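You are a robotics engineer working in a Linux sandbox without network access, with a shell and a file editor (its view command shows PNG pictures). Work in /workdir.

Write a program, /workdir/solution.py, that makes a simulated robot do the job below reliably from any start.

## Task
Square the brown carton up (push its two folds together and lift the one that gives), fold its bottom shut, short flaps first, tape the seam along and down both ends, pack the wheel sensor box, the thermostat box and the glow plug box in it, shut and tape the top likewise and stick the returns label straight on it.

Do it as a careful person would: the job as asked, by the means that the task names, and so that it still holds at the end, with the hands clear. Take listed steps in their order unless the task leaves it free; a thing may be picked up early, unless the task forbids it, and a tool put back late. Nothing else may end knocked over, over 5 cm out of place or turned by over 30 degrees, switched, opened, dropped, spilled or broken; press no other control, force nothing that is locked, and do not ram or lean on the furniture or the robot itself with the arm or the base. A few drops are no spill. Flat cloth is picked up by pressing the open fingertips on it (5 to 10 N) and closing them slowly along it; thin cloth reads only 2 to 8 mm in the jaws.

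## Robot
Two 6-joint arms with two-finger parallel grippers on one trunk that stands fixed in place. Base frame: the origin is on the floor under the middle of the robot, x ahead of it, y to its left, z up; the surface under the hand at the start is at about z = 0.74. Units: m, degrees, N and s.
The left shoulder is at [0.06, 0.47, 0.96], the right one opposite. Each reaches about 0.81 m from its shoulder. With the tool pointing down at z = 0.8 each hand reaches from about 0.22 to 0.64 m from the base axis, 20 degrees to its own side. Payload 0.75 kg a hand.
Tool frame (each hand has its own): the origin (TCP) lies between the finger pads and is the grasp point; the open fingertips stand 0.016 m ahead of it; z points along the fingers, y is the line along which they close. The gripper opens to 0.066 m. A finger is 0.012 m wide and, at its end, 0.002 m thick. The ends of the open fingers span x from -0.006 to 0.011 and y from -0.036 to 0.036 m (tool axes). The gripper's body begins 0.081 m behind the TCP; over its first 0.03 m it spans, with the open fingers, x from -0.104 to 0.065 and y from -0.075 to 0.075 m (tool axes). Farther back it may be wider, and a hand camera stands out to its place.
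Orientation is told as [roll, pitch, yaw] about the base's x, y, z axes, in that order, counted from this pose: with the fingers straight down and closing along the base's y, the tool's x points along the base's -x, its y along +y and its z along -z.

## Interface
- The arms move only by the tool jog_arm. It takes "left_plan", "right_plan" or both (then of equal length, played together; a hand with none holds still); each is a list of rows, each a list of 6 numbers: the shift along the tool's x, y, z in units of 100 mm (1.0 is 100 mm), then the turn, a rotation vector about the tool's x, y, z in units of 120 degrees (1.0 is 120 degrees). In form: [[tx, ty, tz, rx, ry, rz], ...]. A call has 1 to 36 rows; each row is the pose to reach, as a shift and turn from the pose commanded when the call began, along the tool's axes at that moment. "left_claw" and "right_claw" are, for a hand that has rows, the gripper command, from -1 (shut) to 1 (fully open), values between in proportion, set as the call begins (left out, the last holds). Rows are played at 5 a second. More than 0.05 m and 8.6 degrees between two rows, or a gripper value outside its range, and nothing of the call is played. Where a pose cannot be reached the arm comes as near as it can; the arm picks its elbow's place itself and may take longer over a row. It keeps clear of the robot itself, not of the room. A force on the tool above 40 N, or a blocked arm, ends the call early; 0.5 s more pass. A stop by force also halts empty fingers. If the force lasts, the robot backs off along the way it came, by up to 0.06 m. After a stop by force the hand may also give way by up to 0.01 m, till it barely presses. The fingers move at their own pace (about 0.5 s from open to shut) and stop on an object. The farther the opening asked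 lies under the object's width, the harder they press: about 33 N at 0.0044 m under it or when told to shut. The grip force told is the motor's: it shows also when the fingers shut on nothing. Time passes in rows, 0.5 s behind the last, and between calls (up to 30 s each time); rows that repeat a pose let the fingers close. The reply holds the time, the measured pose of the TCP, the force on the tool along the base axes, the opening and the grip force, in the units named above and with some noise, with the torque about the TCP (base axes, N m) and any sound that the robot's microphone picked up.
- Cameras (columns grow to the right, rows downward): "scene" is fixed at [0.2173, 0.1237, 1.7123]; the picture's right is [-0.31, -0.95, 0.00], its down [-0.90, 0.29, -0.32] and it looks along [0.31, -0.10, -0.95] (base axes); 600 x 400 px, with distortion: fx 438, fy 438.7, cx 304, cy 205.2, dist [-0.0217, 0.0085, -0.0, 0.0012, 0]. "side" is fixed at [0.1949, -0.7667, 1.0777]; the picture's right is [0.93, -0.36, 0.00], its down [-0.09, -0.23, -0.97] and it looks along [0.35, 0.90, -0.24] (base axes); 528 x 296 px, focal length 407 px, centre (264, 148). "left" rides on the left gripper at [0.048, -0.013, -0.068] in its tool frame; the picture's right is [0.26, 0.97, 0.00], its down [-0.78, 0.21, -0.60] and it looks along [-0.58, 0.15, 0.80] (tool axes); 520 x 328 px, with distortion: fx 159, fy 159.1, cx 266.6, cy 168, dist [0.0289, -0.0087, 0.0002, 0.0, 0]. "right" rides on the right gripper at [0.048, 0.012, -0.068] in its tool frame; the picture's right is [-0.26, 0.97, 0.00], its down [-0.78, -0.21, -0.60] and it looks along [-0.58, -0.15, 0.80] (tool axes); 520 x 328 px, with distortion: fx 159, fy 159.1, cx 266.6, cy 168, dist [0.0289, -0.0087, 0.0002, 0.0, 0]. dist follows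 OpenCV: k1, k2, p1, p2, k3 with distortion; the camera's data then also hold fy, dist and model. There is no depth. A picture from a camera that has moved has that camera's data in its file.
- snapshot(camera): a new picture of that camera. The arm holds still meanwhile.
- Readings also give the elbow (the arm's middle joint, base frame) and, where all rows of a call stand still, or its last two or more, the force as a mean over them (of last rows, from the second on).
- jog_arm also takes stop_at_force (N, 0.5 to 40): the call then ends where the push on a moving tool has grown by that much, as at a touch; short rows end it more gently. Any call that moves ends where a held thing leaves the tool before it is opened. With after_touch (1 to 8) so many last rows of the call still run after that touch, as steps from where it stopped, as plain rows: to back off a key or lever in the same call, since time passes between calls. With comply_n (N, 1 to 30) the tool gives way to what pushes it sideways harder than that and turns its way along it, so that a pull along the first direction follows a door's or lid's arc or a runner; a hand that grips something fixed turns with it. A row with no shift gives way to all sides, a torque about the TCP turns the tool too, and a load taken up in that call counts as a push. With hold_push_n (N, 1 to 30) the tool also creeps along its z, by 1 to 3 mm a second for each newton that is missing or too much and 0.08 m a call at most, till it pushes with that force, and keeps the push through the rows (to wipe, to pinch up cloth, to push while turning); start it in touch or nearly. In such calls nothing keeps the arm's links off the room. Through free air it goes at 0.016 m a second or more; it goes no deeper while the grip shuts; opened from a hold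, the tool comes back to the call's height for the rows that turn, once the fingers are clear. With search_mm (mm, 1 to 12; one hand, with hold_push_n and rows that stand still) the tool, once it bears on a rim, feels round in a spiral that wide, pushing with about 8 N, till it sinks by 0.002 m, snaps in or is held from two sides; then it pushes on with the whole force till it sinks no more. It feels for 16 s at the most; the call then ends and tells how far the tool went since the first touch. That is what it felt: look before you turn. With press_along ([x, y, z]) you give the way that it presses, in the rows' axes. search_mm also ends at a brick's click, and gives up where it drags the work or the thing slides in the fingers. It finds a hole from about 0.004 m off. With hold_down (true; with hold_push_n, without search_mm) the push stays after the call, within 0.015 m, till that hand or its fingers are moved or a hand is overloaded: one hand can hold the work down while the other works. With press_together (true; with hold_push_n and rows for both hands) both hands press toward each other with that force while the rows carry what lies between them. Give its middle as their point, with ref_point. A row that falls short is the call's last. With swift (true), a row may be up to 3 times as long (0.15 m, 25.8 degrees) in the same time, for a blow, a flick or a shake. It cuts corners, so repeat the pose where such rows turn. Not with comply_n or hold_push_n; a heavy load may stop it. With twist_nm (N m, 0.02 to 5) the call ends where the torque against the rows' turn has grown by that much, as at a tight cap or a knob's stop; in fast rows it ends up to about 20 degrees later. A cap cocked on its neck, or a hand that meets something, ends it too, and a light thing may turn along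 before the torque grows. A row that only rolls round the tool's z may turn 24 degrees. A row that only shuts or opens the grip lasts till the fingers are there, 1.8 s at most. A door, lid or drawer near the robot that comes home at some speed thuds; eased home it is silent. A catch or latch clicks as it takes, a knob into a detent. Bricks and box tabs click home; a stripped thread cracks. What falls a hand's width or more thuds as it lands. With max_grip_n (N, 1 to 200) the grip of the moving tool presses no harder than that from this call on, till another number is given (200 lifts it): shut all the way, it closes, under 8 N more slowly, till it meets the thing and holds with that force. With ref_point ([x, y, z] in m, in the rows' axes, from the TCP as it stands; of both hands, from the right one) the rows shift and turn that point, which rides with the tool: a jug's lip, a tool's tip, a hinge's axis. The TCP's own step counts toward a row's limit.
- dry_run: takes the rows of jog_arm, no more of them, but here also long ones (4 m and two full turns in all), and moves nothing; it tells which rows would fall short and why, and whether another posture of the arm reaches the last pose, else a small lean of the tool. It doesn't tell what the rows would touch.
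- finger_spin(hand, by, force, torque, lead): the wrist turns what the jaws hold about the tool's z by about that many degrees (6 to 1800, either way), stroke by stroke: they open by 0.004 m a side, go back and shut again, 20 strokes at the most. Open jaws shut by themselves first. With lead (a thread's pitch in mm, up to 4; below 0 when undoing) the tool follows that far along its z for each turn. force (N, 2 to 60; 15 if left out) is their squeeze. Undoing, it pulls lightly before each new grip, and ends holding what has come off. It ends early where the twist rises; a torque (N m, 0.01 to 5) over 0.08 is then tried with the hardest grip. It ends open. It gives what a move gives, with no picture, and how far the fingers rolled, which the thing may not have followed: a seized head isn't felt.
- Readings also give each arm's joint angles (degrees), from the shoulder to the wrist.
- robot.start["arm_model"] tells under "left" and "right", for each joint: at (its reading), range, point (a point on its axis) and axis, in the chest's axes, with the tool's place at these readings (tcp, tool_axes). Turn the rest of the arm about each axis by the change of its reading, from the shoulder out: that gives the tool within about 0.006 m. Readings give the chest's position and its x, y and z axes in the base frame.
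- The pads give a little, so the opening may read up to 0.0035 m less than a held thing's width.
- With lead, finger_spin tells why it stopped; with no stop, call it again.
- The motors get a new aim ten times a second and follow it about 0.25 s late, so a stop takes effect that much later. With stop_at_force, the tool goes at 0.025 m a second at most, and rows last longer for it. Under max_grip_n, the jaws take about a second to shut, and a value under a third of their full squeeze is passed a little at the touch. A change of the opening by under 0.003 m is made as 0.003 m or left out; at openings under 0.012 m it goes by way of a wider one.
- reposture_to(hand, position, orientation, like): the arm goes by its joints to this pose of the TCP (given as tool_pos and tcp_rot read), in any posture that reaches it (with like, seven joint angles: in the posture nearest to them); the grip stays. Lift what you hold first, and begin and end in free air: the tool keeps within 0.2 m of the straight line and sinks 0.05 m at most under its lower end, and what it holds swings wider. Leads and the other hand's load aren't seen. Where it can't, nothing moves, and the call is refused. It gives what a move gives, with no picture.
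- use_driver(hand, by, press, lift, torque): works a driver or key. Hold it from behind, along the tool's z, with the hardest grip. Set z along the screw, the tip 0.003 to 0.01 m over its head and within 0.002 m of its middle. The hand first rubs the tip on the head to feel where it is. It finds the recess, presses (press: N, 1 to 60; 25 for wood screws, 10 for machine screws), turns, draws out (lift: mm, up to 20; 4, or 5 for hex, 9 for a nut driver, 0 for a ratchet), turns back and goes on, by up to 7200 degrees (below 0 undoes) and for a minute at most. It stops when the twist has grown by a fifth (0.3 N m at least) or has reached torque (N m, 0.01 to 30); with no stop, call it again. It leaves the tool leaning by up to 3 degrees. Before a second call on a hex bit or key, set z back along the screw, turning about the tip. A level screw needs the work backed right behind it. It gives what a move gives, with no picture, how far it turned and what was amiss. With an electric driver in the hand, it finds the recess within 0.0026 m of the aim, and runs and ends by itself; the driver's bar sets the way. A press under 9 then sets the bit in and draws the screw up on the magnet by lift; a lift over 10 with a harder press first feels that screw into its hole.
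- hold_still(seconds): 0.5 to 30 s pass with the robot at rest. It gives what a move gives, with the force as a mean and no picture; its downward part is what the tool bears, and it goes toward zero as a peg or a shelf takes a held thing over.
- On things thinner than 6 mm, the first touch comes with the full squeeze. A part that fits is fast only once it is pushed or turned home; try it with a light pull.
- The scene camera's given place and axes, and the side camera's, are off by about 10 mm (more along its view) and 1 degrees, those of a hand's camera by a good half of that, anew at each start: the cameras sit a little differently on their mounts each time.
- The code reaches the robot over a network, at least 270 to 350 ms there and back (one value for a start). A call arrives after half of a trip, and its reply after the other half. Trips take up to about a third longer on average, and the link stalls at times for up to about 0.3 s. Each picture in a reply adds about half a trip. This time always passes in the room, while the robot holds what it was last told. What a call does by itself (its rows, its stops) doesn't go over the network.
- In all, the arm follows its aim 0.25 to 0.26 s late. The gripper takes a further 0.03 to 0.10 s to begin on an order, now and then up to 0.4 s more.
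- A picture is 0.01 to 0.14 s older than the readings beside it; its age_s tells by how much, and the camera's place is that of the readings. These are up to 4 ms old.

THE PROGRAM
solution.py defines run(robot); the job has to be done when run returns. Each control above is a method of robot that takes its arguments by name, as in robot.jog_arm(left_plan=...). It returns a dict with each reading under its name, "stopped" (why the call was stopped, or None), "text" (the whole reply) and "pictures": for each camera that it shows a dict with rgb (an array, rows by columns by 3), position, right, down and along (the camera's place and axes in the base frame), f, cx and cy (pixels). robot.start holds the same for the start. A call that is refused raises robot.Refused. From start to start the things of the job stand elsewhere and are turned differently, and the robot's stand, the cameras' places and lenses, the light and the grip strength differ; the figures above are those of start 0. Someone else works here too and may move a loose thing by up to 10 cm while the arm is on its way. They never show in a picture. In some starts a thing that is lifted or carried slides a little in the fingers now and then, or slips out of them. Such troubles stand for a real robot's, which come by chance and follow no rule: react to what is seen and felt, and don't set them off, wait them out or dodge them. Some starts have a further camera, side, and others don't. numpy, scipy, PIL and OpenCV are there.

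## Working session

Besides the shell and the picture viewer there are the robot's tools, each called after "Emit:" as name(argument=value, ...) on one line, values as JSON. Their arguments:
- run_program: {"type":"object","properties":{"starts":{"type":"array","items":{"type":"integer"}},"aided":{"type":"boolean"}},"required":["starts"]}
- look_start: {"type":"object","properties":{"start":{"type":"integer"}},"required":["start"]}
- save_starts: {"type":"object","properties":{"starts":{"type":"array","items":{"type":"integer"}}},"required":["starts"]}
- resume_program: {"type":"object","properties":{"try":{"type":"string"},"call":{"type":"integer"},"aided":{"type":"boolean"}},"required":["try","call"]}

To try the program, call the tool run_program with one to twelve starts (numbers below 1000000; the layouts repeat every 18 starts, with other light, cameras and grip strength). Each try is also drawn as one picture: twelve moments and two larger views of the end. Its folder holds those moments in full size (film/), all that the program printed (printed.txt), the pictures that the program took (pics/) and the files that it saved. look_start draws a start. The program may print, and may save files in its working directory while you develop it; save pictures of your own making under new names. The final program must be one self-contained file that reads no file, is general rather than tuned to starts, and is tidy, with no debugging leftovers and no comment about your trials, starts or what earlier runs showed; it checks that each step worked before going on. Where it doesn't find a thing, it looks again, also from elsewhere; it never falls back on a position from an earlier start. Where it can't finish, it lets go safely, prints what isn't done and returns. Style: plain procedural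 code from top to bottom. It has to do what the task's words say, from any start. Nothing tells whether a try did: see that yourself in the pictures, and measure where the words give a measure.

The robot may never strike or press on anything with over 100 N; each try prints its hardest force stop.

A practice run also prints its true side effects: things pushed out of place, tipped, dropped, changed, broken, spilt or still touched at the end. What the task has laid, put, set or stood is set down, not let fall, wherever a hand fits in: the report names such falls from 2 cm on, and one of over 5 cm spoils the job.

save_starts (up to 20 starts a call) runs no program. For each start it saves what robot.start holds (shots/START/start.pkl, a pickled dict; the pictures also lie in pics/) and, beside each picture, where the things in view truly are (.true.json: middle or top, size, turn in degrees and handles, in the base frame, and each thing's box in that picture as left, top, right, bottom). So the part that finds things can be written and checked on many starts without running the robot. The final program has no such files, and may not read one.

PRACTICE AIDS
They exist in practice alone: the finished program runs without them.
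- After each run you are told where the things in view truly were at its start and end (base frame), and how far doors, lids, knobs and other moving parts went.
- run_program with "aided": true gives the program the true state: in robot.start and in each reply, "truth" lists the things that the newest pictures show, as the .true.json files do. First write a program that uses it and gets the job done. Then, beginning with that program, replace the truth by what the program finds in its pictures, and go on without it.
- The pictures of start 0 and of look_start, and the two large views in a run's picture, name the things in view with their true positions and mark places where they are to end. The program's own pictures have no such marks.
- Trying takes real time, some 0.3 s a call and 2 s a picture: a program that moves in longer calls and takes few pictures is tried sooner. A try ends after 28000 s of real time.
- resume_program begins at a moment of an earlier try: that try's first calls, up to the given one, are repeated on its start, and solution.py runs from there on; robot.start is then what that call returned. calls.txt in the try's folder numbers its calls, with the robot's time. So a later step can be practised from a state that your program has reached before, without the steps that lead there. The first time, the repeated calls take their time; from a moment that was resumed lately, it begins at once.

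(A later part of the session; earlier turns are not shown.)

Emit:
run_program(starts=[500,501,502,503,504,505,506,507,508,509,510,511])

```text
start 500: the program ran to its end; ended at 1518 s after 547 calls; force stops 0; side effects: none; picture: runs/131_start500/film.png
truly, at the start (base frame, m): brown carton middle [0.471, 0.049, 0.742], turned -95.0 degrees; wheel sensor box middle [0.401, 0.359, 0.758], turned -11.0 degrees; brown carton inside top [0.427, 0.053, 0.828], turned -95.0 degrees; thermostat box middle [0.42, 0.247, 0.76], turned 171.0 degrees; glow plug box middle [0.532, 0.361, 0.754], turned -124.0 degrees; returns label middle [0.415, -0.321, 0.815], turned -92.0 degrees; brown carton back bottom flap middle [0.362, -0.112, 0.752], turned to 0.0 degrees (shut 90.0, open 0.0); brown carton front bottom flap middle [0.378, 0.058, 0.742], turned to 0.0 degrees (shut 90.0, open 0.0); brown carton right bottom flap middle [0.362, -0.147, 0.745], turned to -0.0 degrees (shut 90.0, open 0.0); brown carton left bottom flap middle [0.385, 0.092, 0.749], turned to 0.0 degrees (shut 90.0, open 0.0); brown carton back wall middle [0.455, -0.12, 0.752], turned to 178.0 degrees (shut 90.0, open 0.0); brown carton left wall middle [0.475, 0.084, 0.749], turned to 2.0 degrees (shut 90.0, open 0.0); brown carton left top flap middle [0.564, 0.075, 0.749], turned to 0.0 degrees (shut 90.0, open 0.0); brown carton back top flap middle [0.549, -0.129, 0.752], turned to 0.0 degrees (shut 90.0, open 0.0); brown carton front top flap middle [0.565, 0.04, 0.742], turned to 0.0 degrees (shut 90.0, open 0.0); label feeder middle [0.441, -0.322, 0.777], turned -92.0 degrees
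truly, at the end (base frame, m): brown carton middle [0.502, 0.003, 0.792], turned -52.0 degrees; wheel sensor box middle [0.388, -0.088, 0.765], turned -52.0 degrees; brown carton inside top [0.434, -0.051, 0.748], turned -52.0 degrees; thermostat box middle [0.477, -0.013, 0.765], turned 128.0 degrees; glow plug box middle [0.433, -0.053, 0.761], turned 128.0 degrees; returns label middle [0.404, -0.08, 0.846], turned -142.0 degrees; label feeder middle [0.441, -0.322, 0.777], turned -92.0 degrees; brown carton back wall middle [0.37, -0.109, 0.792], turned to 92.1 degrees (shut 90.0, open 0.0)
truly, parts that move: brown carton back bottom flap turns from 90 (shut) to 0 (open) degrees: 0 at the start, 0 to 90.3 on the way, 90 at the end; brown carton front bottom flap turns from 90 (shut) to 0 (open) degrees: 0 at the start, -0.5 to 90.3 on the way, 90 at the end; brown carton right bottom flap turns from 90 (shut) to 0 (open) degrees: -0 at the start, -0.1 to 147.7 on the way, 89.7 at the end; brown carton left bottom flap turns from 90 (shut) to 0 (open) degrees: 0 at the start, -3.8 to 153.1 on the way, 89.7 at the end; brown carton back wall turns from 90 (shut) to 0 (open) degrees: 178 at the start, 46.2 to 178 on the way, 92.1 at the end; brown carton left wall turns from 90 (shut) to 0 (open) degrees: 2 at the start, 2 to 133.8 on the way, 87.9 at the end; brown carton left top flap turns from 90 (shut) to 0 (open) degrees: 0 at the start, -0.7 to 152.6 on the way, 92.9 at the end; brown carton back top flap turns from 90 (shut) to 0 (open) degrees: 0 at the start, -2.4 to 90.3 on the way, 90.2 at the end
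Trouble while squaring the carton: the carton did not stay square.
The carton is packed, taped and labelled.

start 501: the program ran to its end; ended at 1432 s after 525 calls; force stops 0; side effects: none; picture: runs/131_start501/film.png
truly, at the start (base frame, m): wheel sensor box middle [0.404, 0.362, 0.758], turned 173.0 degrees; brown carton inside top [0.435, 0.065, 0.828], turned -90.0 degrees; thermostat box middle [0.462, 0.237, 0.76], turned 87.0 degrees; glow plug box middle [0.627, 0.277, 0.754], turned -83.0 degrees; returns label middle [0.405, -0.33, 0.815], turned -90.0 degrees; brown carton left bottom flap middle [0.39, 0.1, 0.749], turned to 0.0 degrees (shut 90.0, open 0.0); brown carton front bottom flap middle [0.386, 0.065, 0.742], turned to 0.0 degrees (shut 90.0, open 0.0); brown carton left wall middle [0.48, 0.1, 0.749], turned to 2.0 degrees (shut 90.0, open 0.0); brown carton back bottom flap middle [0.386, -0.105, 0.752], turned to 0.0 degrees (shut 90.0, open 0.0); brown carton left top flap middle [0.57, 0.1, 0.749], turned to 0.0 degrees (shut 90.0, open 0.0); brown carton back wall middle [0.48, -0.105, 0.752], turned to 178.0 degrees (shut 90.0, open 0.0); brown carton front top flap middle [0.574, 0.065, 0.742], turned to 0.0 degrees (shut 90.0, open 0.0); label feeder middle [0.431, -0.33, 0.777], turned -90.0 degrees; brown carton back top flap middle [0.574, -0.105, 0.752], turned to 0.0 degrees (shut 90.0, open 0.0)
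truly, at the end (base frame, m): brown carton middle [0.496, -0.004, 0.792], turned -49.0 degrees; wheel sensor box middle [0.392, -0.102, 0.765], turned 131.0 degrees; brown carton inside top [0.431, -0.061, 0.748], turned -49.0 degrees; thermostat box middle [0.468, -0.025, 0.765], turned 133.0 degrees; glow plug box middle [0.432, -0.065, 0.761], turned -49.0 degrees; returns label middle [0.4, -0.089, 0.845], turned -140.0 degrees; label feeder middle [0.431, -0.33, 0.777], turned -90.0 degrees; brown carton back wall middle [0.368, -0.121, 0.792], turned to 91.4 degrees (shut 90.0, open 0.0); brown carton back top flap middle [0.4, -0.093, 0.843], turned to 90.2 degrees (shut 90.0, open 0.0)
truly, parts that move: brown carton left bottom flap turns from 90 (shut) to 0 (open) degrees: 0 at the start, -0.2 to 152.1 on the way, 89.7 at the end; brown carton front bottom flap turns from 90 (shut) to 0 (open) degrees: 0 at the start, -2 to 90.4 on the way, 90 at the end; brown carton left wall turns from 90 (shut) to 0 (open) degrees: 2 at the start, 2 to 135 on the way, 88.6 at the end; brown carton back bottom flap turns from 90 (shut) to 0 (open) degrees: 0 at the start, 0 to 90.3 on the way, 90 at the end; brown carton left top flap turns from 90 (shut) to 0 (open) degrees: 0 at the start, -0.9 to 152.9 on the way, 93.1 at the end; brown carton back wall turns from 90 (shut) to 0 (open) degrees: 178 at the start, 45 to 178 on the way, 91.4 at the end; brown carton front top flap turns from 90 (shut) to 0 (open) degrees: 0 at the start, -0.5 to 90.3 on the way, 90.2 at the end; brown carton back top flap turns from 90 (shut) to 0 (open) degrees: 0 at the start, -3 to 90.3 on the way, 90.2 at the end
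The carton is packed, taped and labelled.

start 502: the program ran to its end; ended at 1267 s after 471 calls; force stops 0; side effects: none; picture: runs/131_start502/film.png
truly, at the start (base frame, m): brown carton middle [0.48, 0.065, 0.742], turned -90.0 degrees; wheel sensor box middle [0.377, 0.229, 0.758], turned 0.0 degrees; brown carton inside top [0.435, 0.065, 0.828], turned -90.0 degrees; thermostat box middle [0.437, 0.324, 0.76], turned -152.0 degrees; glow plug box middle [0.59, 0.281, 0.754], turned -174.0 degrees; returns label middle [0.405, -0.33, 0.815], turned -90.0 degrees; brown carton back bottom flap middle [0.386, -0.105, 0.752], turned to 0.0 degrees (shut 90.0, open 0.0); brown carton right bottom flap middle [0.39, -0.14, 0.745], turned to -0.0 degrees (shut 90.0, open 0.0); brown carton back wall middle [0.48, -0.105, 0.752], turned to 178.0 degrees (shut 90.0, open 0.0); brown carton front bottom flap middle [0.386, 0.065, 0.742], turned to 0.0 degrees (shut 90.0, open 0.0); brown carton left bottom flap middle [0.39, 0.1, 0.749], turned to 0.0 degrees (shut 90.0, open 0.0); brown carton left wall middle [0.48, 0.1, 0.749], turned to 2.0 degrees (shut 90.0, open 0.0); brown carton back top flap middle [0.574, -0.105, 0.752], turned to 0.0 degrees (shut 90.0, open 0.0); brown carton right top flap middle [0.57, -0.14, 0.745], turned to -0.0 degrees (shut 90.0, open 0.0); label feeder middle [0.431, -0.33, 0.777], turned -90.0 degrees; brown carton front top flap middle [0.574, 0.065, 0.742], turned to 0.0 degrees (shut 90.0, open 0.0)
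truly, at the end (base frame, m): brown carton middle [0.489, 0.01, 0.792], turned -49.0 degrees; wheel sensor box middle [0.386, -0.085, 0.765], turned -50.0 degrees; brown carton inside top [0.423, -0.047, 0.748], turned -49.0 degrees; thermostat box middle [0.467, -0.018, 0.765], turned 127.0 degrees; glow plug box middle [0.425, -0.052, 0.761], turned 130.0 degrees; returns label middle [0.394, -0.081, 0.845], turned -139.0 degrees; label feeder middle [0.431, -0.33, 0.777], turned -90.0 degrees; brown carton back wall middle [0.362, -0.109, 0.792], turned to 92.2 degrees (shut 90.0, open 0.0); brown carton back top flap middle [0.395, -0.08, 0.843], turned to 90.2 degrees (shut 90.0, open 0.0)
truly, parts that move: brown carton back bottom flap turns from 90 (shut) to 0 (open) degrees: 0 at the start, -0.5 to 90.3 on the way, 90 at the end; brown carton right bottom flap turns from 90 (shut) to 0 (open) degrees: -0 at the start, -0.3 to 146.7 on the way, 89.7 at the end; brown carton back wall turns from 90 (shut) to 0 (open) degrees: 178 at the start, 45.3 to 178 on the way, 92.2 at the end; brown carton front bottom flap turns from 90 (shut) to 0 (open) degrees: 0 at the start, -1.3 to 90.3 on the way, 90 at the end; brown carton left bottom flap turns from 90 (shut) to 0 (open) degrees: 0 at the start, -0.5 to 153 on the way, 89.7 at the end; brown carton left wall turns from 90 (shut) to 0 (open) degrees: 2 at the start, 2 to 134.7 on the way, 87.8 at the end; brown carton back top flap turns from 90 (shut) to 0 (open) degrees: 0 at the start, -2.6 to 90.3 on the way, 90.2 at the end; brown carton right top flap turns from 90 (shut) to 0 (open) degrees: -0 at the start, -0.1 to 146.7 on the way, 89.9 at the end
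The carton is packed, taped and labelled.

start 503: the program ran to its end; ended at 1501 s after 543 calls; force stops 0; side effects: none; picture: runs/131_start503/film.png
truly, at the start (base frame, m): brown carton middle [0.48, 0.065, 0.742], turned -90.0 degrees; wheel sensor box middle [0.37, 0.302, 0.758], turned 10.0 degrees; brown carton inside top [0.435, 0.065, 0.828], turned -90.0 degrees; thermostat box middle [0.47, 0.275, 0.76], turned -96.0 degrees; glow plug box middle [0.594, 0.353, 0.754], turned 111.0 degrees; returns label middle [0.405, -0.33, 0.815], turned -90.0 degrees; brown carton back bottom flap middle [0.386, -0.105, 0.752], turned to 0.0 degrees (shut 90.0, open 0.0); brown carton back wall middle [0.48, -0.105, 0.752], turned to 178.0 degrees (shut 90.0, open 0.0); brown carton front bottom flap middle [0.386, 0.065, 0.742], turned to 0.0 degrees (shut 90.0, open 0.0); brown carton left bottom flap middle [0.39, 0.1, 0.749], turned to 0.0 degrees (shut 90.0, open 0.0); brown carton back top flap middle [0.574, -0.105, 0.752], turned to 0.0 degrees (shut 90.0, open 0.0); brown carton left wall middle [0.48, 0.1, 0.749], turned to 2.0 degrees (shut 90.0, open 0.0); label feeder middle [0.431, -0.33, 0.777], turned -90.0 degrees; brown carton right top flap middle [0.57, -0.14, 0.745], turned to -0.0 degrees (shut 90.0, open 0.0); brown carton front top flap middle [0.574, 0.065, 0.742], turned to 0.0 degrees (shut 90.0, open 0.0); brown carton left top flap middle [0.57, 0.1, 0.749], turned to 0.0 degrees (shut 90.0, open 0.0)
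truly, at the end (base frame, m): brown carton middle [0.498, 0.003, 0.792], turned -51.0 degrees; wheel sensor box middle [0.387, -0.093, 0.765], turned -51.0 degrees; brown carton inside top [0.43, -0.052, 0.748], turned -51.0 degrees; thermostat box middle [0.479, -0.021, 0.765], turned -51.0 degrees; glow plug box middle [0.43, -0.055, 0.761], turned 129.0 degrees; returns label middle [0.399, -0.083, 0.845], turned -141.0 degrees; label feeder middle [0.431, -0.33, 0.777], turned -90.0 degrees; brown carton back wall middle [0.367, -0.112, 0.792], turned to 92.2 degrees (shut 90.0, open 0.0); brown carton back top flap middle [0.4, -0.085, 0.843], turned to 90.2 degrees (shut 90.0, open 0.0)
truly, parts that move: brown carton back bottom flap turns from 90 (shut) to 0 (open) degrees: 0 at the start, 0 to 90.3 on the way, 90 at the end; brown carton back wall turns from 90 (shut) to 0 (open) degrees: 178 at the start, 45.6 to 178 on the way, 92.2 at the end; brown carton front bottom flap turns from 90 (shut) to 0 (open) degrees: 0 at the start, -0.1 to 90.3 on the way, 90 at the end; brown carton left bottom flap turns from 90 (shut) to 0 (open) degrees: 0 at the start, -0.2 to 149 on the way, 89.7 at the end; brown carton back top flap turns from 90 (shut) to 0 (open) degrees: 0 at the start, -2.9 to 90.3 on the way, 90.2 at the end; brown carton left wall turns from 90 (shut) to 0 (open) degrees: 2 at the start, 2 to 134.4 on the way, 87.8 at the end; brown carton right top flap turns from 90 (shut) to 0 (open) degrees: -0 at the start, -0.2 to 147 on the way, 90 at the end; brown carton front top flap turns from 90 (shut) to 0 (open) degrees: 0 at the start, 0 to 90.3 on the way, 90.2 at the end
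Trouble while squaring the carton: the carton did not stay square.
The carton is packed, taped and labelled.

start 504: the program ran to its end; ended at 1349 s after 504 calls; force stops 0; side effects: none; picture: runs/131_start504/film.png
truly, at the start (base frame, m): wheel sensor box middle [0.374, 0.247, 0.758], turned -177.0 degrees; brown carton inside top [0.435, 0.065, 0.828], turned -90.0 degrees; thermostat box middle [0.511, 0.342, 0.76], turned -53.0 degrees; glow plug box middle [0.623, 0.282, 0.754], turned 59.0 degrees; returns label middle [0.405, -0.33, 0.815], turned -90.0 degrees; brown carton left bottom flap middle [0.39, 0.1, 0.749], turned to 0.0 degrees (shut 90.0, open 0.0); brown carton back bottom flap middle [0.386, -0.105, 0.752], turned to 0.0 degrees (shut 90.0, open 0.0); brown carton left wall middle [0.48, 0.1, 0.749], turned to 2.0 degrees (shut 90.0, open 0.0); brown carton front bottom flap middle [0.386, 0.065, 0.742], turned to 0.0 degrees (shut 90.0, open 0.0); brown carton right bottom flap middle [0.39, -0.14, 0.745], turned to -0.0 degrees (shut 90.0, open 0.0); brown carton back wall middle [0.48, -0.105, 0.752], turned to 178.0 degrees (shut 90.0, open 0.0); brown carton left top flap middle [0.57, 0.1, 0.749], turned to 0.0 degrees (shut 90.0, open 0.0); brown carton front top flap middle [0.574, 0.065, 0.742], turned to 0.0 degrees (shut 90.0, open 0.0); label feeder middle [0.431, -0.33, 0.777], turned -90.0 degrees; brown carton back top flap middle [0.574, -0.105, 0.752], turned to 0.0 degrees (shut 90.0, open 0.0)
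truly, at the end (base frame, m): brown carton middle [0.507, 0.004, 0.792], turned -50.0 degrees; wheel sensor box middle [0.404, -0.091, 0.765], turned 131.0 degrees; brown carton inside top [0.441, -0.052, 0.748], turned -50.0 degrees; thermostat box middle [0.48, -0.021, 0.765], turned -49.0 degrees; glow plug box middle [0.442, -0.056, 0.761], turned -49.0 degrees; returns label middle [0.411, -0.084, 0.845], turned -141.0 degrees; label feeder middle [0.431, -0.33, 0.777], turned -90.0 degrees; brown carton back wall middle [0.378, -0.112, 0.792], turned to 91.5 degrees (shut 90.0, open 0.0); red tape gun middle [0.623, -0.414, 0.769], turned -98.0 degrees; brown carton back top flap middle [0.411, -0.084, 0.843], turned to 90.2 degrees (shut 90.0, open 0.0)
truly, parts that move: brown carton left bottom flap turns from 90 (shut) to 0 (open) degrees: 0 at the start, -0.7 to 153.4 on the way, 89.7 at the end; brown carton back bottom flap turns from 90 (shut) to 0 (open) degrees: 0 at the start, -0.2 to 90.3 on the way, 90 at the end; brown carton left wall turns from 90 (shut) to 0 (open) degrees: 2 at the start, 2 to 134.4 on the way, 88.5 at the end; brown carton front bottom flap turns from 90 (shut) to 0 (open) degrees: 0 at the start, -0.1 to 90.3 on the way, 90 at the end; brown carton right bottom flap turns from 90 (shut) to 0 (open) degrees: -0 at the start, -0 to 147.2 on the way, 89.7 at the end; brown carton back wall turns from 90 (shut) to 0 (open) degrees: 178 at the start, 45.6 to 178 on the way, 91.5 at the end; brown carton left top flap turns from 90 (shut) to 0 (open) degrees: 0 at the start, -1.4 to 149 on the way, 90.7 at the end; brown carton front top flap turns from 90 (shut) to 0 (open) degrees: 0 at the start, -1 to 90.3 on the way, 90.2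 at the end
The carton is packed, taped and labelled.

start 505: the program ran to its end; ended at 1330 s after 505 calls; force stops 0; side effects: none; picture: runs/131_start505/film.png
truly, at the start (base frame, m): wheel sensor box middle [0.369, 0.326, 0.758], turned -115.0 degrees; brown carton inside top [0.435, 0.065, 0.828], turned -90.0 degrees; thermostat box middle [0.508, 0.246, 0.76], turned 143.0 degrees; glow plug box middle [0.58, 0.343, 0.754], turned -174.0 degrees; returns label middle [0.405, -0.33, 0.815], turned -90.0 degrees; brown carton back bottom flap middle [0.386, -0.105, 0.752], turned to 0.0 degrees (shut 90.0, open 0.0); brown carton back wall middle [0.48, -0.105, 0.752], turned to 178.0 degrees (shut 90.0, open 0.0); brown carton front bottom flap middle [0.386, 0.065, 0.742], turned to 0.0 degrees (shut 90.0, open 0.0); brown carton left bottom flap middle [0.39, 0.1, 0.749], turned to 0.0 degrees (shut 90.0, open 0.0); label feeder middle [0.431, -0.33, 0.777], turned -90.0 degrees; brown carton back top flap middle [0.574, -0.105, 0.752], turned to 0.0 degrees (shut 90.0, open 0.0); brown carton left wall middle [0.48, 0.1, 0.749], turned to 2.0 degrees (shut 90.0, open 0.0); brown carton right top flap middle [0.57, -0.14, 0.745], turned to -0.0 degrees (shut 90.0, open 0.0); brown carton left top flap middle [0.57, 0.1, 0.749], turned to 0.0 degrees (shut 90.0, open 0.0); brown carton front top flap middle [0.574, 0.065, 0.742], turned to 0.0 degrees (shut 90.0, open 0.0)
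truly, at the end (base frame, m): brown carton middle [0.505, 0.007, 0.792], turned -51.0 degrees; wheel sensor box middle [0.396, -0.084, 0.765], turned 129.0 degrees; brown carton inside top [0.438, -0.048, 0.748], turned -51.0 degrees; thermostat box middle [0.484, -0.021, 0.765], turned 129.0 degrees; glow plug box middle [0.437, -0.052, 0.761], turned 129.0 degrees; returns label middle [0.407, -0.077, 0.845], turned -141.0 degrees; label feeder middle [0.431, -0.33, 0.777], turned -90.0 degrees; brown carton back wall middle [0.375, -0.108, 0.792], turned to 92.2 degrees (shut 90.0, open 0.0); red tape gun middle [0.625, -0.417, 0.769], turned -99.0 degrees; brown carton back top flap middle [0.408, -0.081, 0.843], turned to 90.2 degrees (shut 90.0, open 0.0)
truly, parts that move: brown carton back bottom flap turns from 90 (shut) to 0 (open) degrees: 0 at the start, 0 to 90.3 on the way, 90 at the end; brown carton back wall turns from 90 (shut) to 0 (open) degrees: 178 at the start, 45.6 to 178 on the way, 92.2 at the end; brown carton front bottom flap turns from 90 (shut) to 0 (open) degrees: 0 at the start, 0 to 90.3 on the way, 90 at the end; brown carton left bottom flap turns from 90 (shut) to 0 (open) degrees: 0 at the start, -0.9 to 153.1 on the way, 89.7 at the end; brown carton back top flap turns from 90 (shut) to 0 (open) degrees: 0 at the start, -2.3 to 90.3 on the way, 90.2 at the end; brown carton left wall turns from 90 (shut) to 0 (open) degrees: 2 at the start, 2 to 134.4 on the way, 87.8 at the end; brown carton right top flap turns from 90 (shut) to 0 (open) degrees: -0 at the start, -0.8 to 147.1 on the way, 90 at the end; brown carton left top flap turns from 90 (shut) to 0 (open) degrees: 0 at the start, -0.7 to 152.6 on the way, 92.9 at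 the end
The carton is packed, taped and labelled.

start 506: the program ran to its end; ended at 1422 s after 537 calls; force stops 0; side effects: none; picture: runs/131_start506/film.png
truly, at the start (base frame, m): wheel sensor box middle [0.355, 0.306, 0.758], turned 128.0 degrees; brown carton inside top [0.435, 0.065, 0.828], turned -90.0 degrees; thermostat box middle [0.467, 0.246, 0.76], turned 22.0 degrees; glow plug box middle [0.65, 0.334, 0.754], turned 60.0 degrees; returns label middle [0.405, -0.33, 0.815], turned -90.0 degrees; brown carton left bottom flap middle [0.39, 0.1, 0.749], turned to 0.0 degrees (shut 90.0, open 0.0); brown carton back bottom flap middle [0.386, -0.105, 0.752], turned to 0.0 degrees (shut 90.0, open 0.0); brown carton left wall middle [0.48, 0.1, 0.749], turned to 2.0 degrees (shut 90.0, open 0.0); brown carton front bottom flap middle [0.386, 0.065, 0.742], turned to 0.0 degrees (shut 90.0, open 0.0); brown carton right bottom flap middle [0.39, -0.14, 0.745], turned to -0.0 degrees (shut 90.0, open 0.0); brown carton back wall middle [0.48, -0.105, 0.752], turned to 178.0 degrees (shut 90.0, open 0.0); brown carton left top flap middle [0.57, 0.1, 0.749], turned to 0.0 degrees (shut 90.0, open 0.0); brown carton front top flap middle [0.574, 0.065, 0.742], turned to 0.0 degrees (shut 90.0, open 0.0); brown carton back top flap middle [0.574, -0.105, 0.752], turned to 0.0 degrees (shut 90.0, open 0.0); label feeder middle [0.431, -0.33, 0.777], turned -90.0 degrees; brown carton right top flap middle [0.57, -0.14, 0.745], turned to -0.0 degrees (shut 90.0, open 0.0)
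truly, at the end (base frame, m): brown carton middle [0.498, 0.004, 0.792], turned -51.0 degrees; wheel sensor box middle [0.39, -0.085, 0.765], turned 129.0 degrees; brown carton inside top [0.431, -0.051, 0.748], turned -51.0 degrees; thermostat box middle [0.476, -0.023, 0.765], turned -50.0 degrees; glow plug box middle [0.432, -0.056, 0.761], turned -51.0 degrees; returns label middle [0.401, -0.081, 0.845], turned -142.0 degrees; label feeder middle [0.431, -0.33, 0.777], turned -90.0 degrees; brown carton back wall middle [0.367, -0.11, 0.792], turned to 92.2 degrees (shut 90.0, open 0.0); brown carton back top flap middle [0.401, -0.083, 0.843], turned to 90.2 degrees (shut 90.0, open 0.0); red tape gun middle [0.62, -0.415, 0.769], turned -98.0 degrees
truly, parts that move: brown carton left bottom flap turns from 90 (shut) to 0 (open) degrees: 0 at the start, -0.6 to 148.3 on the way, 89.7 at the end; brown carton back bottom flap turns from 90 (shut) to 0 (open) degrees: 0 at the start, -1.9 to 90.3 on the way, 90 at the end; brown carton left wall turns from 90 (shut) to 0 (open) degrees: 2 at the start, 2 to 135 on the way, 87.8 at the end; brown carton front bottom flap turns from 90 (shut) to 0 (open) degrees: 0 at the start, -1.6 to 90.3 on the way, 90 at the end; brown carton right bottom flap turns from 90 (shut) to 0 (open) degrees: -0 at the start, -0.4 to 147.5 on the way, 89.7 at the end; brown carton back wall turns from 90 (shut) to 0 (open) degrees: 178 at the start, 45 to 178 on the way, 92.2 at the end; brown carton left top flap turns from 90 (shut) to 0 (open) degrees: 0 at the start, -0.7 to 150.8 on the way, 91.8 at the end; brown carton front top flap turns from 90 (shut) to 0 (open) degrees: 0 at the start, -1.2 to 90.3 on the way, 90.2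 at the end
The carton is packed, taped and labelled.

start 507: the program ran to its end; ended at 1355 s after 505 calls; force stops 0; side effects: none; picture: runs/131_start507/film.png
truly, at the start (base frame, m): brown carton middle [0.342, 0.123, 0.742], turned -70.0 degrees; wheel sensor box middle [0.54, 0.288, 0.758], turned -61.0 degrees; brown carton inside top [0.3, 0.108, 0.828], turned -70.0 degrees; thermostat box middle [0.281, 0.35, 0.76], turned -110.0 degrees; glow plug box middle [0.497, 0.391, 0.754], turned 172.0 degrees; returns label middle [0.278, -0.364, 0.815], turned -80.0 degrees; brown carton back bottom flap middle [0.311, -0.069, 0.752], turned to 0.0 degrees (shut 90.0, open 0.0); brown carton front bottom flap middle [0.254, 0.091, 0.742], turned to 0.0 degrees (shut 90.0, open 0.0); brown carton back wall middle [0.399, -0.037, 0.752], turned to 178.0 degrees (shut 90.0, open 0.0); brown carton right bottom flap middle [0.326, -0.1, 0.745], turned to -0.0 degrees (shut 90.0, open 0.0); brown carton left bottom flap middle [0.246, 0.126, 0.749], turned to 0.0 degrees (shut 90.0, open 0.0); brown carton right wall middle [0.411, -0.07, 0.745], turned to 2.0 degrees (shut 90.0, open 0.0); brown carton left wall middle [0.331, 0.156, 0.749], turned to 2.0 degrees (shut 90.0, open 0.0); brown carton back top flap middle [0.488, -0.006, 0.752], turned to 0.0 degrees (shut 90.0, open 0.0); brown carton left top flap middle [0.415, 0.186, 0.749], turned to 0.0 degrees (shut 90.0, open 0.0); brown carton front top flap middle [0.431, 0.154, 0.742], turned to 0.0 degrees (shut 90.0, open 0.0)
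truly, at the end (base frame, m): brown carton middle [0.502, -0.002, 0.792], turned -51.0 degrees; wheel sensor box middle [0.391, -0.096, 0.765], turned -51.0 degrees; brown carton inside top [0.435, -0.057, 0.748], turned -51.0 degrees; thermostat box middle [0.478, -0.018, 0.765], turned 129.0 degrees; glow plug box middle [0.434, -0.06, 0.761], turned 128.0 degrees; returns label middle [0.405, -0.087, 0.845], turned -141.0 degrees; label feeder middle [0.304, -0.359, 0.777], turned -80.0 degrees; red tape gun middle [0.577, -0.443, 0.769], turned -97.0 degrees; brown carton back wall middle [0.371, -0.116, 0.792], turned to 92.2 degrees (shut 90.0, open 0.0); brown carton back top flap middle [0.405, -0.089, 0.843], turned to 90.2 degrees (shut 90.0, open 0.0)
truly, parts that move: brown carton back bottom flap turns from 90 (shut) to 0 (open) degrees: 0 at the start, 0 to 90.3 on the way, 90 at the end; brown carton front bottom flap turns from 90 (shut) to 0 (open) degrees: 0 at the start, 0 to 90.3 on the way, 90 at the end; brown carton back wall turns from 90 (shut) to 0 (open) degrees: 178 at the start, 45.5 to 178 on the way, 92.2 at the end; brown carton right bottom flap turns from 90 (shut) to 0 (open) degrees: -0 at the start, -0.7 to 146.6 on the way, 89.7 at the end; brown carton left bottom flap turns from 90 (shut) to 0 (open) degrees: 0 at the start, -0.7 to 153.4 on the way, 89.7 at the end; brown carton right wall turns from 90 (shut) to 0 (open) degrees: 2 at the start, 2 to 134.5 on the way, 87.8 at the end; brown carton left wall turns from 90 (shut) to 0 (open) degrees: 2 at the start, 2 to 134.5 on the way, 87.8 at the end; brown carton back top flap turns from 90 (shut) to 0 (open) degrees: 0 at the start, -3.1 to 90.3 on the way, 90.2 at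 the end
The carton is packed, taped and labelled.

start 508: the program ran to its end; ended at 1374 s after 506 calls; force stops 0; side effects: none; picture: runs/131_start508/film.png
truly, at the start (base frame, m): brown carton middle [0.48, 0.065, 0.742], turned -90.0 degrees; wheel sensor box middle [0.359, 0.312, 0.758], turned -43.0 degrees; brown carton inside top [0.435, 0.065, 0.828], turned -90.0 degrees; thermostat box middle [0.645, 0.322, 0.76], turned -175.0 degrees; glow plug box middle [0.538, 0.305, 0.754], turned 118.0 degrees; returns label middle [0.405, -0.33, 0.815], turned -90.0 degrees; brown carton back bottom flap middle [0.386, -0.105, 0.752], turned to 0.0 degrees (shut 90.0, open 0.0); brown carton front bottom flap middle [0.386, 0.065, 0.742], turned to 0.0 degrees (shut 90.0, open 0.0); brown carton right bottom flap middle [0.39, -0.14, 0.745], turned to -0.0 degrees (shut 90.0, open 0.0); brown carton left bottom flap middle [0.39, 0.1, 0.749], turned to 0.0 degrees (shut 90.0, open 0.0); brown carton back wall middle [0.48, -0.105, 0.752], turned to 178.0 degrees (shut 90.0, open 0.0); brown carton left wall middle [0.48, 0.1, 0.749], turned to 2.0 degrees (shut 90.0, open 0.0); brown carton back top flap middle [0.574, -0.105, 0.752], turned to 0.0 degrees (shut 90.0, open 0.0); brown carton front top flap middle [0.574, 0.065, 0.742], turned to 0.0 degrees (shut 90.0, open 0.0); brown carton left top flap middle [0.57, 0.1, 0.749], turned to 0.0 degrees (shut 90.0, open 0.0); label feeder middle [0.431, -0.33, 0.777], turned -90.0 degrees
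truly, at the end (base frame, m): brown carton middle [0.5, 0.001, 0.792], turned -50.0 degrees; wheel sensor box middle [0.393, -0.091, 0.765], turned 132.0 degrees; brown carton inside top [0.433, -0.055, 0.748], turned -50.0 degrees; thermostat box middle [0.476, -0.026, 0.765], turned 129.0 degrees; glow plug box middle [0.433, -0.058, 0.761], turned 130.0 degrees; returns label middle [0.402, -0.085, 0.845], turned -142.0 degrees; label feeder middle [0.431, -0.33, 0.777], turned -90.0 degrees; brown carton back wall middle [0.37, -0.114, 0.792], turned to 91.9 degrees (shut 90.0, open 0.0); brown carton back top flap middle [0.403, -0.087, 0.843], turned to 90.2 degrees (shut 90.0, open 0.0)
truly, parts that move: brown carton back bottom flap turns from 90 (shut) to 0 (open) degrees: 0 at the start, -1.3 to 90.3 on the way, 90 at the end; brown carton front bottom flap turns from 90 (shut) to 0 (open) degrees: 0 at the start, -1.7 to 90.3 on the way, 90 at the end; brown carton right bottom flap turns from 90 (shut) to 0 (open) degrees: -0 at the start, -1 to 146.6 on the way, 89.7 at the end; brown carton left bottom flap turns from 90 (shut) to 0 (open) degrees: 0 at the start, -0.7 to 152.2 on the way, 89.7 at the end; brown carton back wall turns from 90 (shut) to 0 (open) degrees: 178 at the start, 45.1 to 178 on the way, 91.9 at the end; brown carton left wall turns from 90 (shut) to 0 (open) degrees: 2 at the start, 2 to 135 on the way, 88.1 at the end; brown carton back top flap turns from 90 (shut) to 0 (open) degrees: 0 at the start, -3.6 to 90.3 on the way, 90.2 at the end; brown carton front top flap turns from 90 (shut) to 0 (open) degrees: 0 at the start, 0 to 90.3 on the way, 90.2 at the end
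The carton is packed, taped and labelled.

start 509: the program ran to its end; ended at 707 s after 249 calls; force stops 0; side effects: none; picture: runs/131_start509/film.png
truly, at the start (base frame, m): brown carton middle [0.48, 0.065, 0.742], turned -90.0 degrees; wheel sensor box middle [0.377, 0.348, 0.758], turned -92.0 degrees; brown carton inside top [0.435, 0.065, 0.828], turned -90.0 degrees; thermostat box middle [0.494, 0.237, 0.76], turned -141.0 degrees; glow plug box middle [0.607, 0.357, 0.754], turned -140.0 degrees; returns label middle [0.405, -0.33, 0.815], turned -90.0 degrees; brown carton back bottom flap middle [0.386, -0.105, 0.752], turned to 0.0 degrees (shut 90.0, open 0.0); brown carton front bottom flap middle [0.386, 0.065, 0.742], turned to 0.0 degrees (shut 90.0, open 0.0); brown carton right bottom flap middle [0.39, -0.14, 0.745], turned to -0.0 degrees (shut 90.0, open 0.0); brown carton left bottom flap middle [0.39, 0.1, 0.749], turned to 0.0 degrees (shut 90.0, open 0.0); brown carton back wall middle [0.48, -0.105, 0.752], turned to 178.0 degrees (shut 90.0, open 0.0); brown carton left wall middle [0.48, 0.1, 0.749], turned to 2.0 degrees (shut 90.0, open 0.0); brown carton left top flap middle [0.57, 0.1, 0.749], turned to 0.0 degrees (shut 90.0, open 0.0); brown carton front top flap middle [0.574, 0.065, 0.742], turned to 0.0 degrees (shut 90.0, open 0.0); brown carton back top flap middle [0.574, -0.105, 0.752], turned to 0.0 degrees (shut 90.0, open 0.0); label feeder middle [0.431, -0.33, 0.777], turned -90.0 degrees
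truly, at the end (base frame, m): brown carton middle [0.376, -0.124, 0.876], turned -40.0 degrees; wheel sensor box middle [0.377, 0.348, 0.758], turned -92.0 degrees; brown carton inside top [0.432, -0.057, 0.921], turned -40.0 degrees; thermostat box middle [0.501, 0.301, 0.76], turned -180.0 degrees; glow plug box middle [0.607, 0.357, 0.754], turned -140.0 degrees; returns label middle [0.405, -0.33, 0.815], turned -90.0 degrees; label feeder middle [0.431, -0.33, 0.777], turned -90.0 degrees; brown carton front bottom flap middle [0.404, -0.091, 0.927], turned to 90.2 degrees (shut 90.0, open 0.0); brown carton front top flap middle [0.377, -0.123, 0.783], turned to 0.7 degrees (shut 90.0, open 0.0); red tape gun middle [0.621, -0.409, 0.769], turned -98.0 degrees
truly, parts that move: brown carton back bottom flap turns from 90 (shut) to 0 (open) degrees: 0 at the start, 0 to 90.3 on the way, 90.3 at the end; brown carton front bottom flap turns from 90 (shut) to 0 (open) degrees: 0 at the start, -0.4 to 90.3 on the way, 90.2 at the end; brown carton right bottom flap turns from 90 (shut) to 0 (open) degrees: -0 at the start, -1.5 to 146.6 on the way, 90 at the end; brown carton left bottom flap turns from 90 (shut) to 0 (open) degrees: 0 at the start, -2.1 to 152.7 on the way, 93 at the end; brown carton back wall turns from 90 (shut) to 0 (open) degrees: 178 at the start, 45.5 to 178 on the way, 92.2 at the end; brown carton left wall turns from 90 (shut) to 0 (open) degrees: 2 at the start, 2 to 134.5 on the way, 87.8 at the end; brown carton left top flap turns from 90 (shut) to 0 (open) degrees: 0 at the start, 0 to 0 on the way, 0 at the end; brown carton front top flap turns from 90 (shut) to 0 (open) degrees: 0 at the start, 0 to 14.2 on the way, 0.7 at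 the end
Trouble while shutting and taping the bottom: the tape does not lie all along the seam and down both ends.
Trouble while shutting and taping the bottom: the right hand has no room or reach for its work.
Trouble while shutting and taping the bottom: the right hand has no room or reach for its work.
Trouble while shutting and taping the bottom: the right hand has no room or reach for its work.
Trouble while shutting and taping the bottom: the right hand has no room or reach for its work.
Trouble while shutting and taping the bottom: the right hand has no room or reach for its work.
Trouble while shutting and taping the bottom: the right hand has no room or reach for its work.
Not done: shutting and taping the bottom, turning the carton over, packing the wheel sensor box, packing the thermostat box, packing the glow plug box, centring the boxes, folding the top's short flaps, shutting and taping the top, sticking the label on, taking the hands clear

start 510: the program ran to its end; ended at 1271 s after 479 calls; force stops 0; side effects: none; picture: runs/131_start510/film.png
truly, at the start (base frame, m): brown carton middle [0.431, 0.033, 0.742], turned -82.0 degrees; wheel sensor box middle [0.364, 0.289, 0.758], turned 73.0 degrees; brown carton inside top [0.387, 0.027, 0.828], turned -82.0 degrees; thermostat box middle [0.494, 0.259, 0.76], turned -63.0 degrees; glow plug box middle [0.68, 0.249, 0.754], turned 13.0 degrees; returns label middle [0.43, -0.346, 0.815], turned -77.0 degrees; brown carton left bottom flap middle [0.338, 0.055, 0.749], turned to 0.0 degrees (shut 90.0, open 0.0); brown carton left wall middle [0.427, 0.068, 0.749], turned to 2.0 degrees (shut 90.0, open 0.0); brown carton front bottom flap middle [0.339, 0.02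, 0.742], turned to 0.0 degrees (shut 90.0, open 0.0); brown carton left top flap middle [0.516, 0.08, 0.749], turned to 0.0 degrees (shut 90.0, open 0.0); brown carton back bottom flap middle [0.361, -0.148, 0.752], turned to 0.0 degrees (shut 90.0, open 0.0); brown carton front top flap middle [0.524, 0.045, 0.742], turned to 0.0 degrees (shut 90.0, open 0.0); brown carton back wall middle [0.454, -0.136, 0.752], turned to 178.0 degrees (shut 90.0, open 0.0); brown carton back top flap middle [0.547, -0.123, 0.752], turned to 0.0 degrees (shut 90.0, open 0.0); label feeder middle [0.456, -0.34, 0.777], turned -77.0 degrees
truly, at the end (base frame, m): brown carton middle [0.504, 0.015, 0.792], turned -50.0 degrees; wheel sensor box middle [0.396, -0.077, 0.765], turned -50.0 degrees; brown carton inside top [0.437, -0.041, 0.748], turned -50.0 degrees; thermostat box middle [0.483, -0.012, 0.765], turned -51.0 degrees; glow plug box middle [0.437, -0.045, 0.761], turned -51.0 degrees; returns label middle [0.406, -0.071, 0.845], turned -141.0 degrees; label feeder middle [0.456, -0.34, 0.777], turned -77.0 degrees; brown carton back wall middle [0.374, -0.101, 0.792], turned to 92.2 degrees (shut 90.0, open 0.0); red tape gun middle [0.623, -0.452, 0.769], turned -93.0 degrees
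truly, parts that move: brown carton left bottom flap turns from 90 (shut) to 0 (open) degrees: 0 at the start, -1 to 153.2 on the way, 89.7 at the end; brown carton left wall turns from 90 (shut) to 0 (open) degrees: 2 at the start, 2 to 132.4 on the way, 87.8 at the end; brown carton front bottom flap turns from 90 (shut) to 0 (open) degrees: 0 at the start, -2 to 90.3 on the way, 90 at the end; brown carton left top flap turns from 90 (shut) to 0 (open) degrees: 0 at the start, -0.5 to 148.9 on the way, 90.6 at the end; brown carton back bottom flap turns from 90 (shut) to 0 (open) degrees: 0 at the start, -0.5 to 90.3 on the way, 90 at the end; brown carton front top flap turns from 90 (shut) to 0 (open) degrees: 0 at the start, -1.1 to 90.3 on the way, 90.2 at the end; brown carton back wall turns from 90 (shut) to 0 (open) degrees: 178 at the start, 47.6 to 178 on the way, 92.2 at the end; brown carton back top flap turns from 90 (shut) to 0 (open) degrees: 0 at the start, -3.2 to 90.3 on the way, 90.2 at the end
The carton is packed, taped and labelled.

start 511: the program ran to its end; ended at 1326 s after 508 calls; force stops 0; side effects: none; picture: runs/131_start511/film.png
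truly, at the start (base frame, m): brown carton middle [0.455, 0.062, 0.742], turned -83.0 degrees; wheel sensor box middle [0.353, 0.289, 0.758], turned 137.0 degrees; brown carton inside top [0.41, 0.056, 0.828], turned -83.0 degrees; thermostat box middle [0.455, 0.259, 0.76], turned -87.0 degrees; glow plug box middle [0.413, 0.416, 0.754], turned 74.0 degrees; returns label middle [0.31, -0.367, 0.815], turned -94.0 degrees; brown carton back bottom flap middle [0.382, -0.119, 0.752], turned to 0.0 degrees (shut 90.0, open 0.0); brown carton front bottom flap middle [0.362, 0.05, 0.742], turned to 0.0 degrees (shut 90.0, open 0.0); brown carton right bottom flap middle [0.391, -0.153, 0.745], turned to -0.0 degrees (shut 90.0, open 0.0); brown carton left bottom flap middle [0.361, 0.085, 0.749], turned to 0.0 degrees (shut 90.0, open 0.0); brown carton back wall middle [0.476, -0.107, 0.752], turned to 178.0 degrees (shut 90.0, open 0.0); brown carton left wall middle [0.45, 0.096, 0.749], turned to 2.0 degrees (shut 90.0, open 0.0); brown carton left top flap middle [0.54, 0.107, 0.749], turned to 0.0 degrees (shut 90.0, open 0.0); brown carton back top flap middle [0.569, -0.096, 0.752], turned to 0.0 degrees (shut 90.0, open 0.0); label feeder middle [0.336, -0.368, 0.777], turned -94.0 degrees; brown carton front top flap middle [0.548, 0.073, 0.742], turned to 0.0 degrees (shut 90.0, open 0.0)
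truly, at the end (base frame, m): brown carton middle [0.503, -0.005, 0.792], turned -50.0 degrees; wheel sensor box middle [0.398, -0.1, 0.765], turned 131.0 degrees; brown carton inside top [0.437, -0.061, 0.748], turned -50.0 degrees; thermostat box middle [0.474, -0.025, 0.765], turned 132.0 degrees; glow plug box middle [0.438, -0.065, 0.761], turned -49.0 degrees; returns label middle [0.409, -0.093, 0.845], turned -140.0 degrees; label feeder middle [0.336, -0.368, 0.777], turned -94.0 degrees; red tape gun middle [0.538, -0.446, 0.769], turned -103.0 degrees; brown carton back wall middle [0.374, -0.122, 0.792], turned to 92.2 degrees (shut 90.0, open 0.0); brown carton back top flap middle [0.407, -0.094, 0.843], turned to 90.2 degrees (shut 90.0, open 0.0)
truly, parts that move: brown carton back bottom flap turns from 90 (shut) to 0 (open) degrees: 0 at the start, 0 to 90.3 on the way, 90 at the end; brown carton front bottom flap turns from 90 (shut) to 0 (open) degrees: 0 at the start, -0.6 to 90.3 on the way, 90 at the end; brown carton right bottom flap turns from 90 (shut) to 0 (open) degrees: -0 at the start, -0 to 147.5 on the way, 89.7 at the end; brown carton left bottom flap turns from 90 (shut) to 0 (open) degrees: 0 at the start, 0 to 145.6 on the way, 89.7 at the end; brown carton back wall turns from 90 (shut) to 0 (open) degrees: 178 at the start, 47.4 to 178 on the way, 92.2 at the end; brown carton left wall turns from 90 (shut) to 0 (open) degrees: 2 at the start, 2 to 132.6 on the way, 87.8 at the end; brown carton left top flap turns from 90 (shut) to 0 (open) degrees: 0 at the start, 0 to 151.9 on the way, 92.3 at the end; brown carton back top flap turns from 90 (shut) to 0 (open) degrees: 0 at the start, -3.7 to 90.3 on the way, 90.2 at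 the end
The carton is packed, taped and labelled.
```

```bash
cd /workdir && ls runs/131_start509 && ls runs/131_start509/pics | tail -60 && sed -n 150,260p runs/131_start509/calls.txt | cut -c1-200
```

```text
calls.txt
film
film.png
pics
printed.txt
solution.py
186_scene.json
186_scene.png
187_left.json
187_left.png
191_right.json
191_right.png
192_scene.json
192_scene.png
193_left.json
193_left.png
201_right.json
201_right.png
202_scene.json
202_scene.png
231_scene.json
231_scene.png
232_right.json
232_right.png
237_scene.json
237_scene.png
238_left.json
238_left.png
239_right.json
239_right.png
244_scene.json
244_scene.png
245_scene.json
245_scene.png
246_scene.json
246_scene.png
250_scene.json
250_scene.png
251_scene.json
251_scene.png
252_scene.json
252_scene.png
256_scene.json
256_scene.png
257_scene.json
257_scene.png
258_scene.json
258_scene.png
262_scene.json
262_scene.png
263_scene.json
263_scene.png
264_scene.json
264_scene.png
268_scene.json
268_scene.png
269_scene.json
269_scene.png
270_scene.json
270_scene.png
274_scene.json
274_scene.png
275_scene.json
275_scene.png
276_scene.json
276_scene.png
150 422.4 s jog_arm
151 426.1 s jog_arm
152 427.6 s reposture_to
153 429.3 s jog_arm
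154 431.6 s jog_arm
155 436.1 s jog_arm
156 436.4 s snapshot
157 437.0 s snapshot
158 439.1 s snapshot
159 439.6 s snapshot
160 440.2 s snapshot
161 445.1 s jog_arm
162 448.3 s jog_arm
163 451.1 s jog_arm
164 451.6 s snapshot
165 452.1 s snapshot
166 452.7 s snapshot
167 460.8 s jog_arm
168 462.1 s jog_arm
169 466.2 s jog_arm
170 468.5 s jog_arm
171 474.8 s jog_arm
172 477.3 s jog_arm
173 477.7 s snapshot
174 478.2 s snapshot
175 484.8 s jog_arm
176 486.1 s jog_arm
177 490.2 s jog_arm
178 492.2 s jog_arm
179 496.0 s jog_arm
180 497.7 s jog_arm
181 501.2 s jog_arm
182 503.3 s jog_arm
183 506.5 s jog_arm
184 508.4 s jog_arm
185 512.3 s jog_arm
186 514.9 s jog_arm
187 518.0 s jog_arm
188 520.4 s jog_arm
189 522.2 s jog_arm
190 523.9 s jog_arm
191 532.0 s jog_arm
192 538.1 s jog_arm
193 539.6 s jog_arm
194 544.3 s jog_arm
195 546.5 s jog_arm
196 548.2 s jog_arm
197 549.7 s reposture_to
198 552.2 s jog_arm
199 553.9 s jog_arm
200 555.6 s jog_arm
201 556.0 s snapshot
202 556.6 s snapshot
203 560.6 s jog_arm
204 564.2 s jog_arm
205 566.0 s jog_arm
206 568.9 s jog_arm
207 569.3 s snapshot
208 569.8 s snapshot
209 570.4 s snapshot
210 575.3 s hold_still
211 577.6 s jog_arm
212 581.6 s jog_arm
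213 587.2 s jog_arm
214 587.6 s snapshot
215 589.9 s snapshot
216 595.0 s snapshot
217 599.5 s jog_arm
218 602.4 s hold_still
219 606.8 s jog_arm
220 607.1 s snapshot
221 609.6 s snapshot
222 614.9 s snapshot
223 619.4 s jog_arm
224 622.3 s hold_still
225 626.6 s jog_arm
226 627.1 s snapshot
227 629.5 s snapshot
228 634.9 s snapshot
229 639.4 s jog_arm
230 642.3 s hold_still
231 646.6 s jog_arm
232 647.0 s snapshot
233 649.5 s snapshot
234 655.0 s snapshot
235 659.3 s jog_arm
236 662.2 s hold_still
237 666.6 s jog_arm
238 667.0 s snapshot
239 669.4 s snapshot
240 674.8 s snapshot
241 679.3 s jog_arm
242 682.2 s hold_still
243 686.5 s jog_arm
244 686.9 s snapshot
245 689.4 s snapshot
246 695.0 s snapshot
247 699.3 s jog_arm
248 702.2 s hold_still
249 706.5 s jog_arm
```

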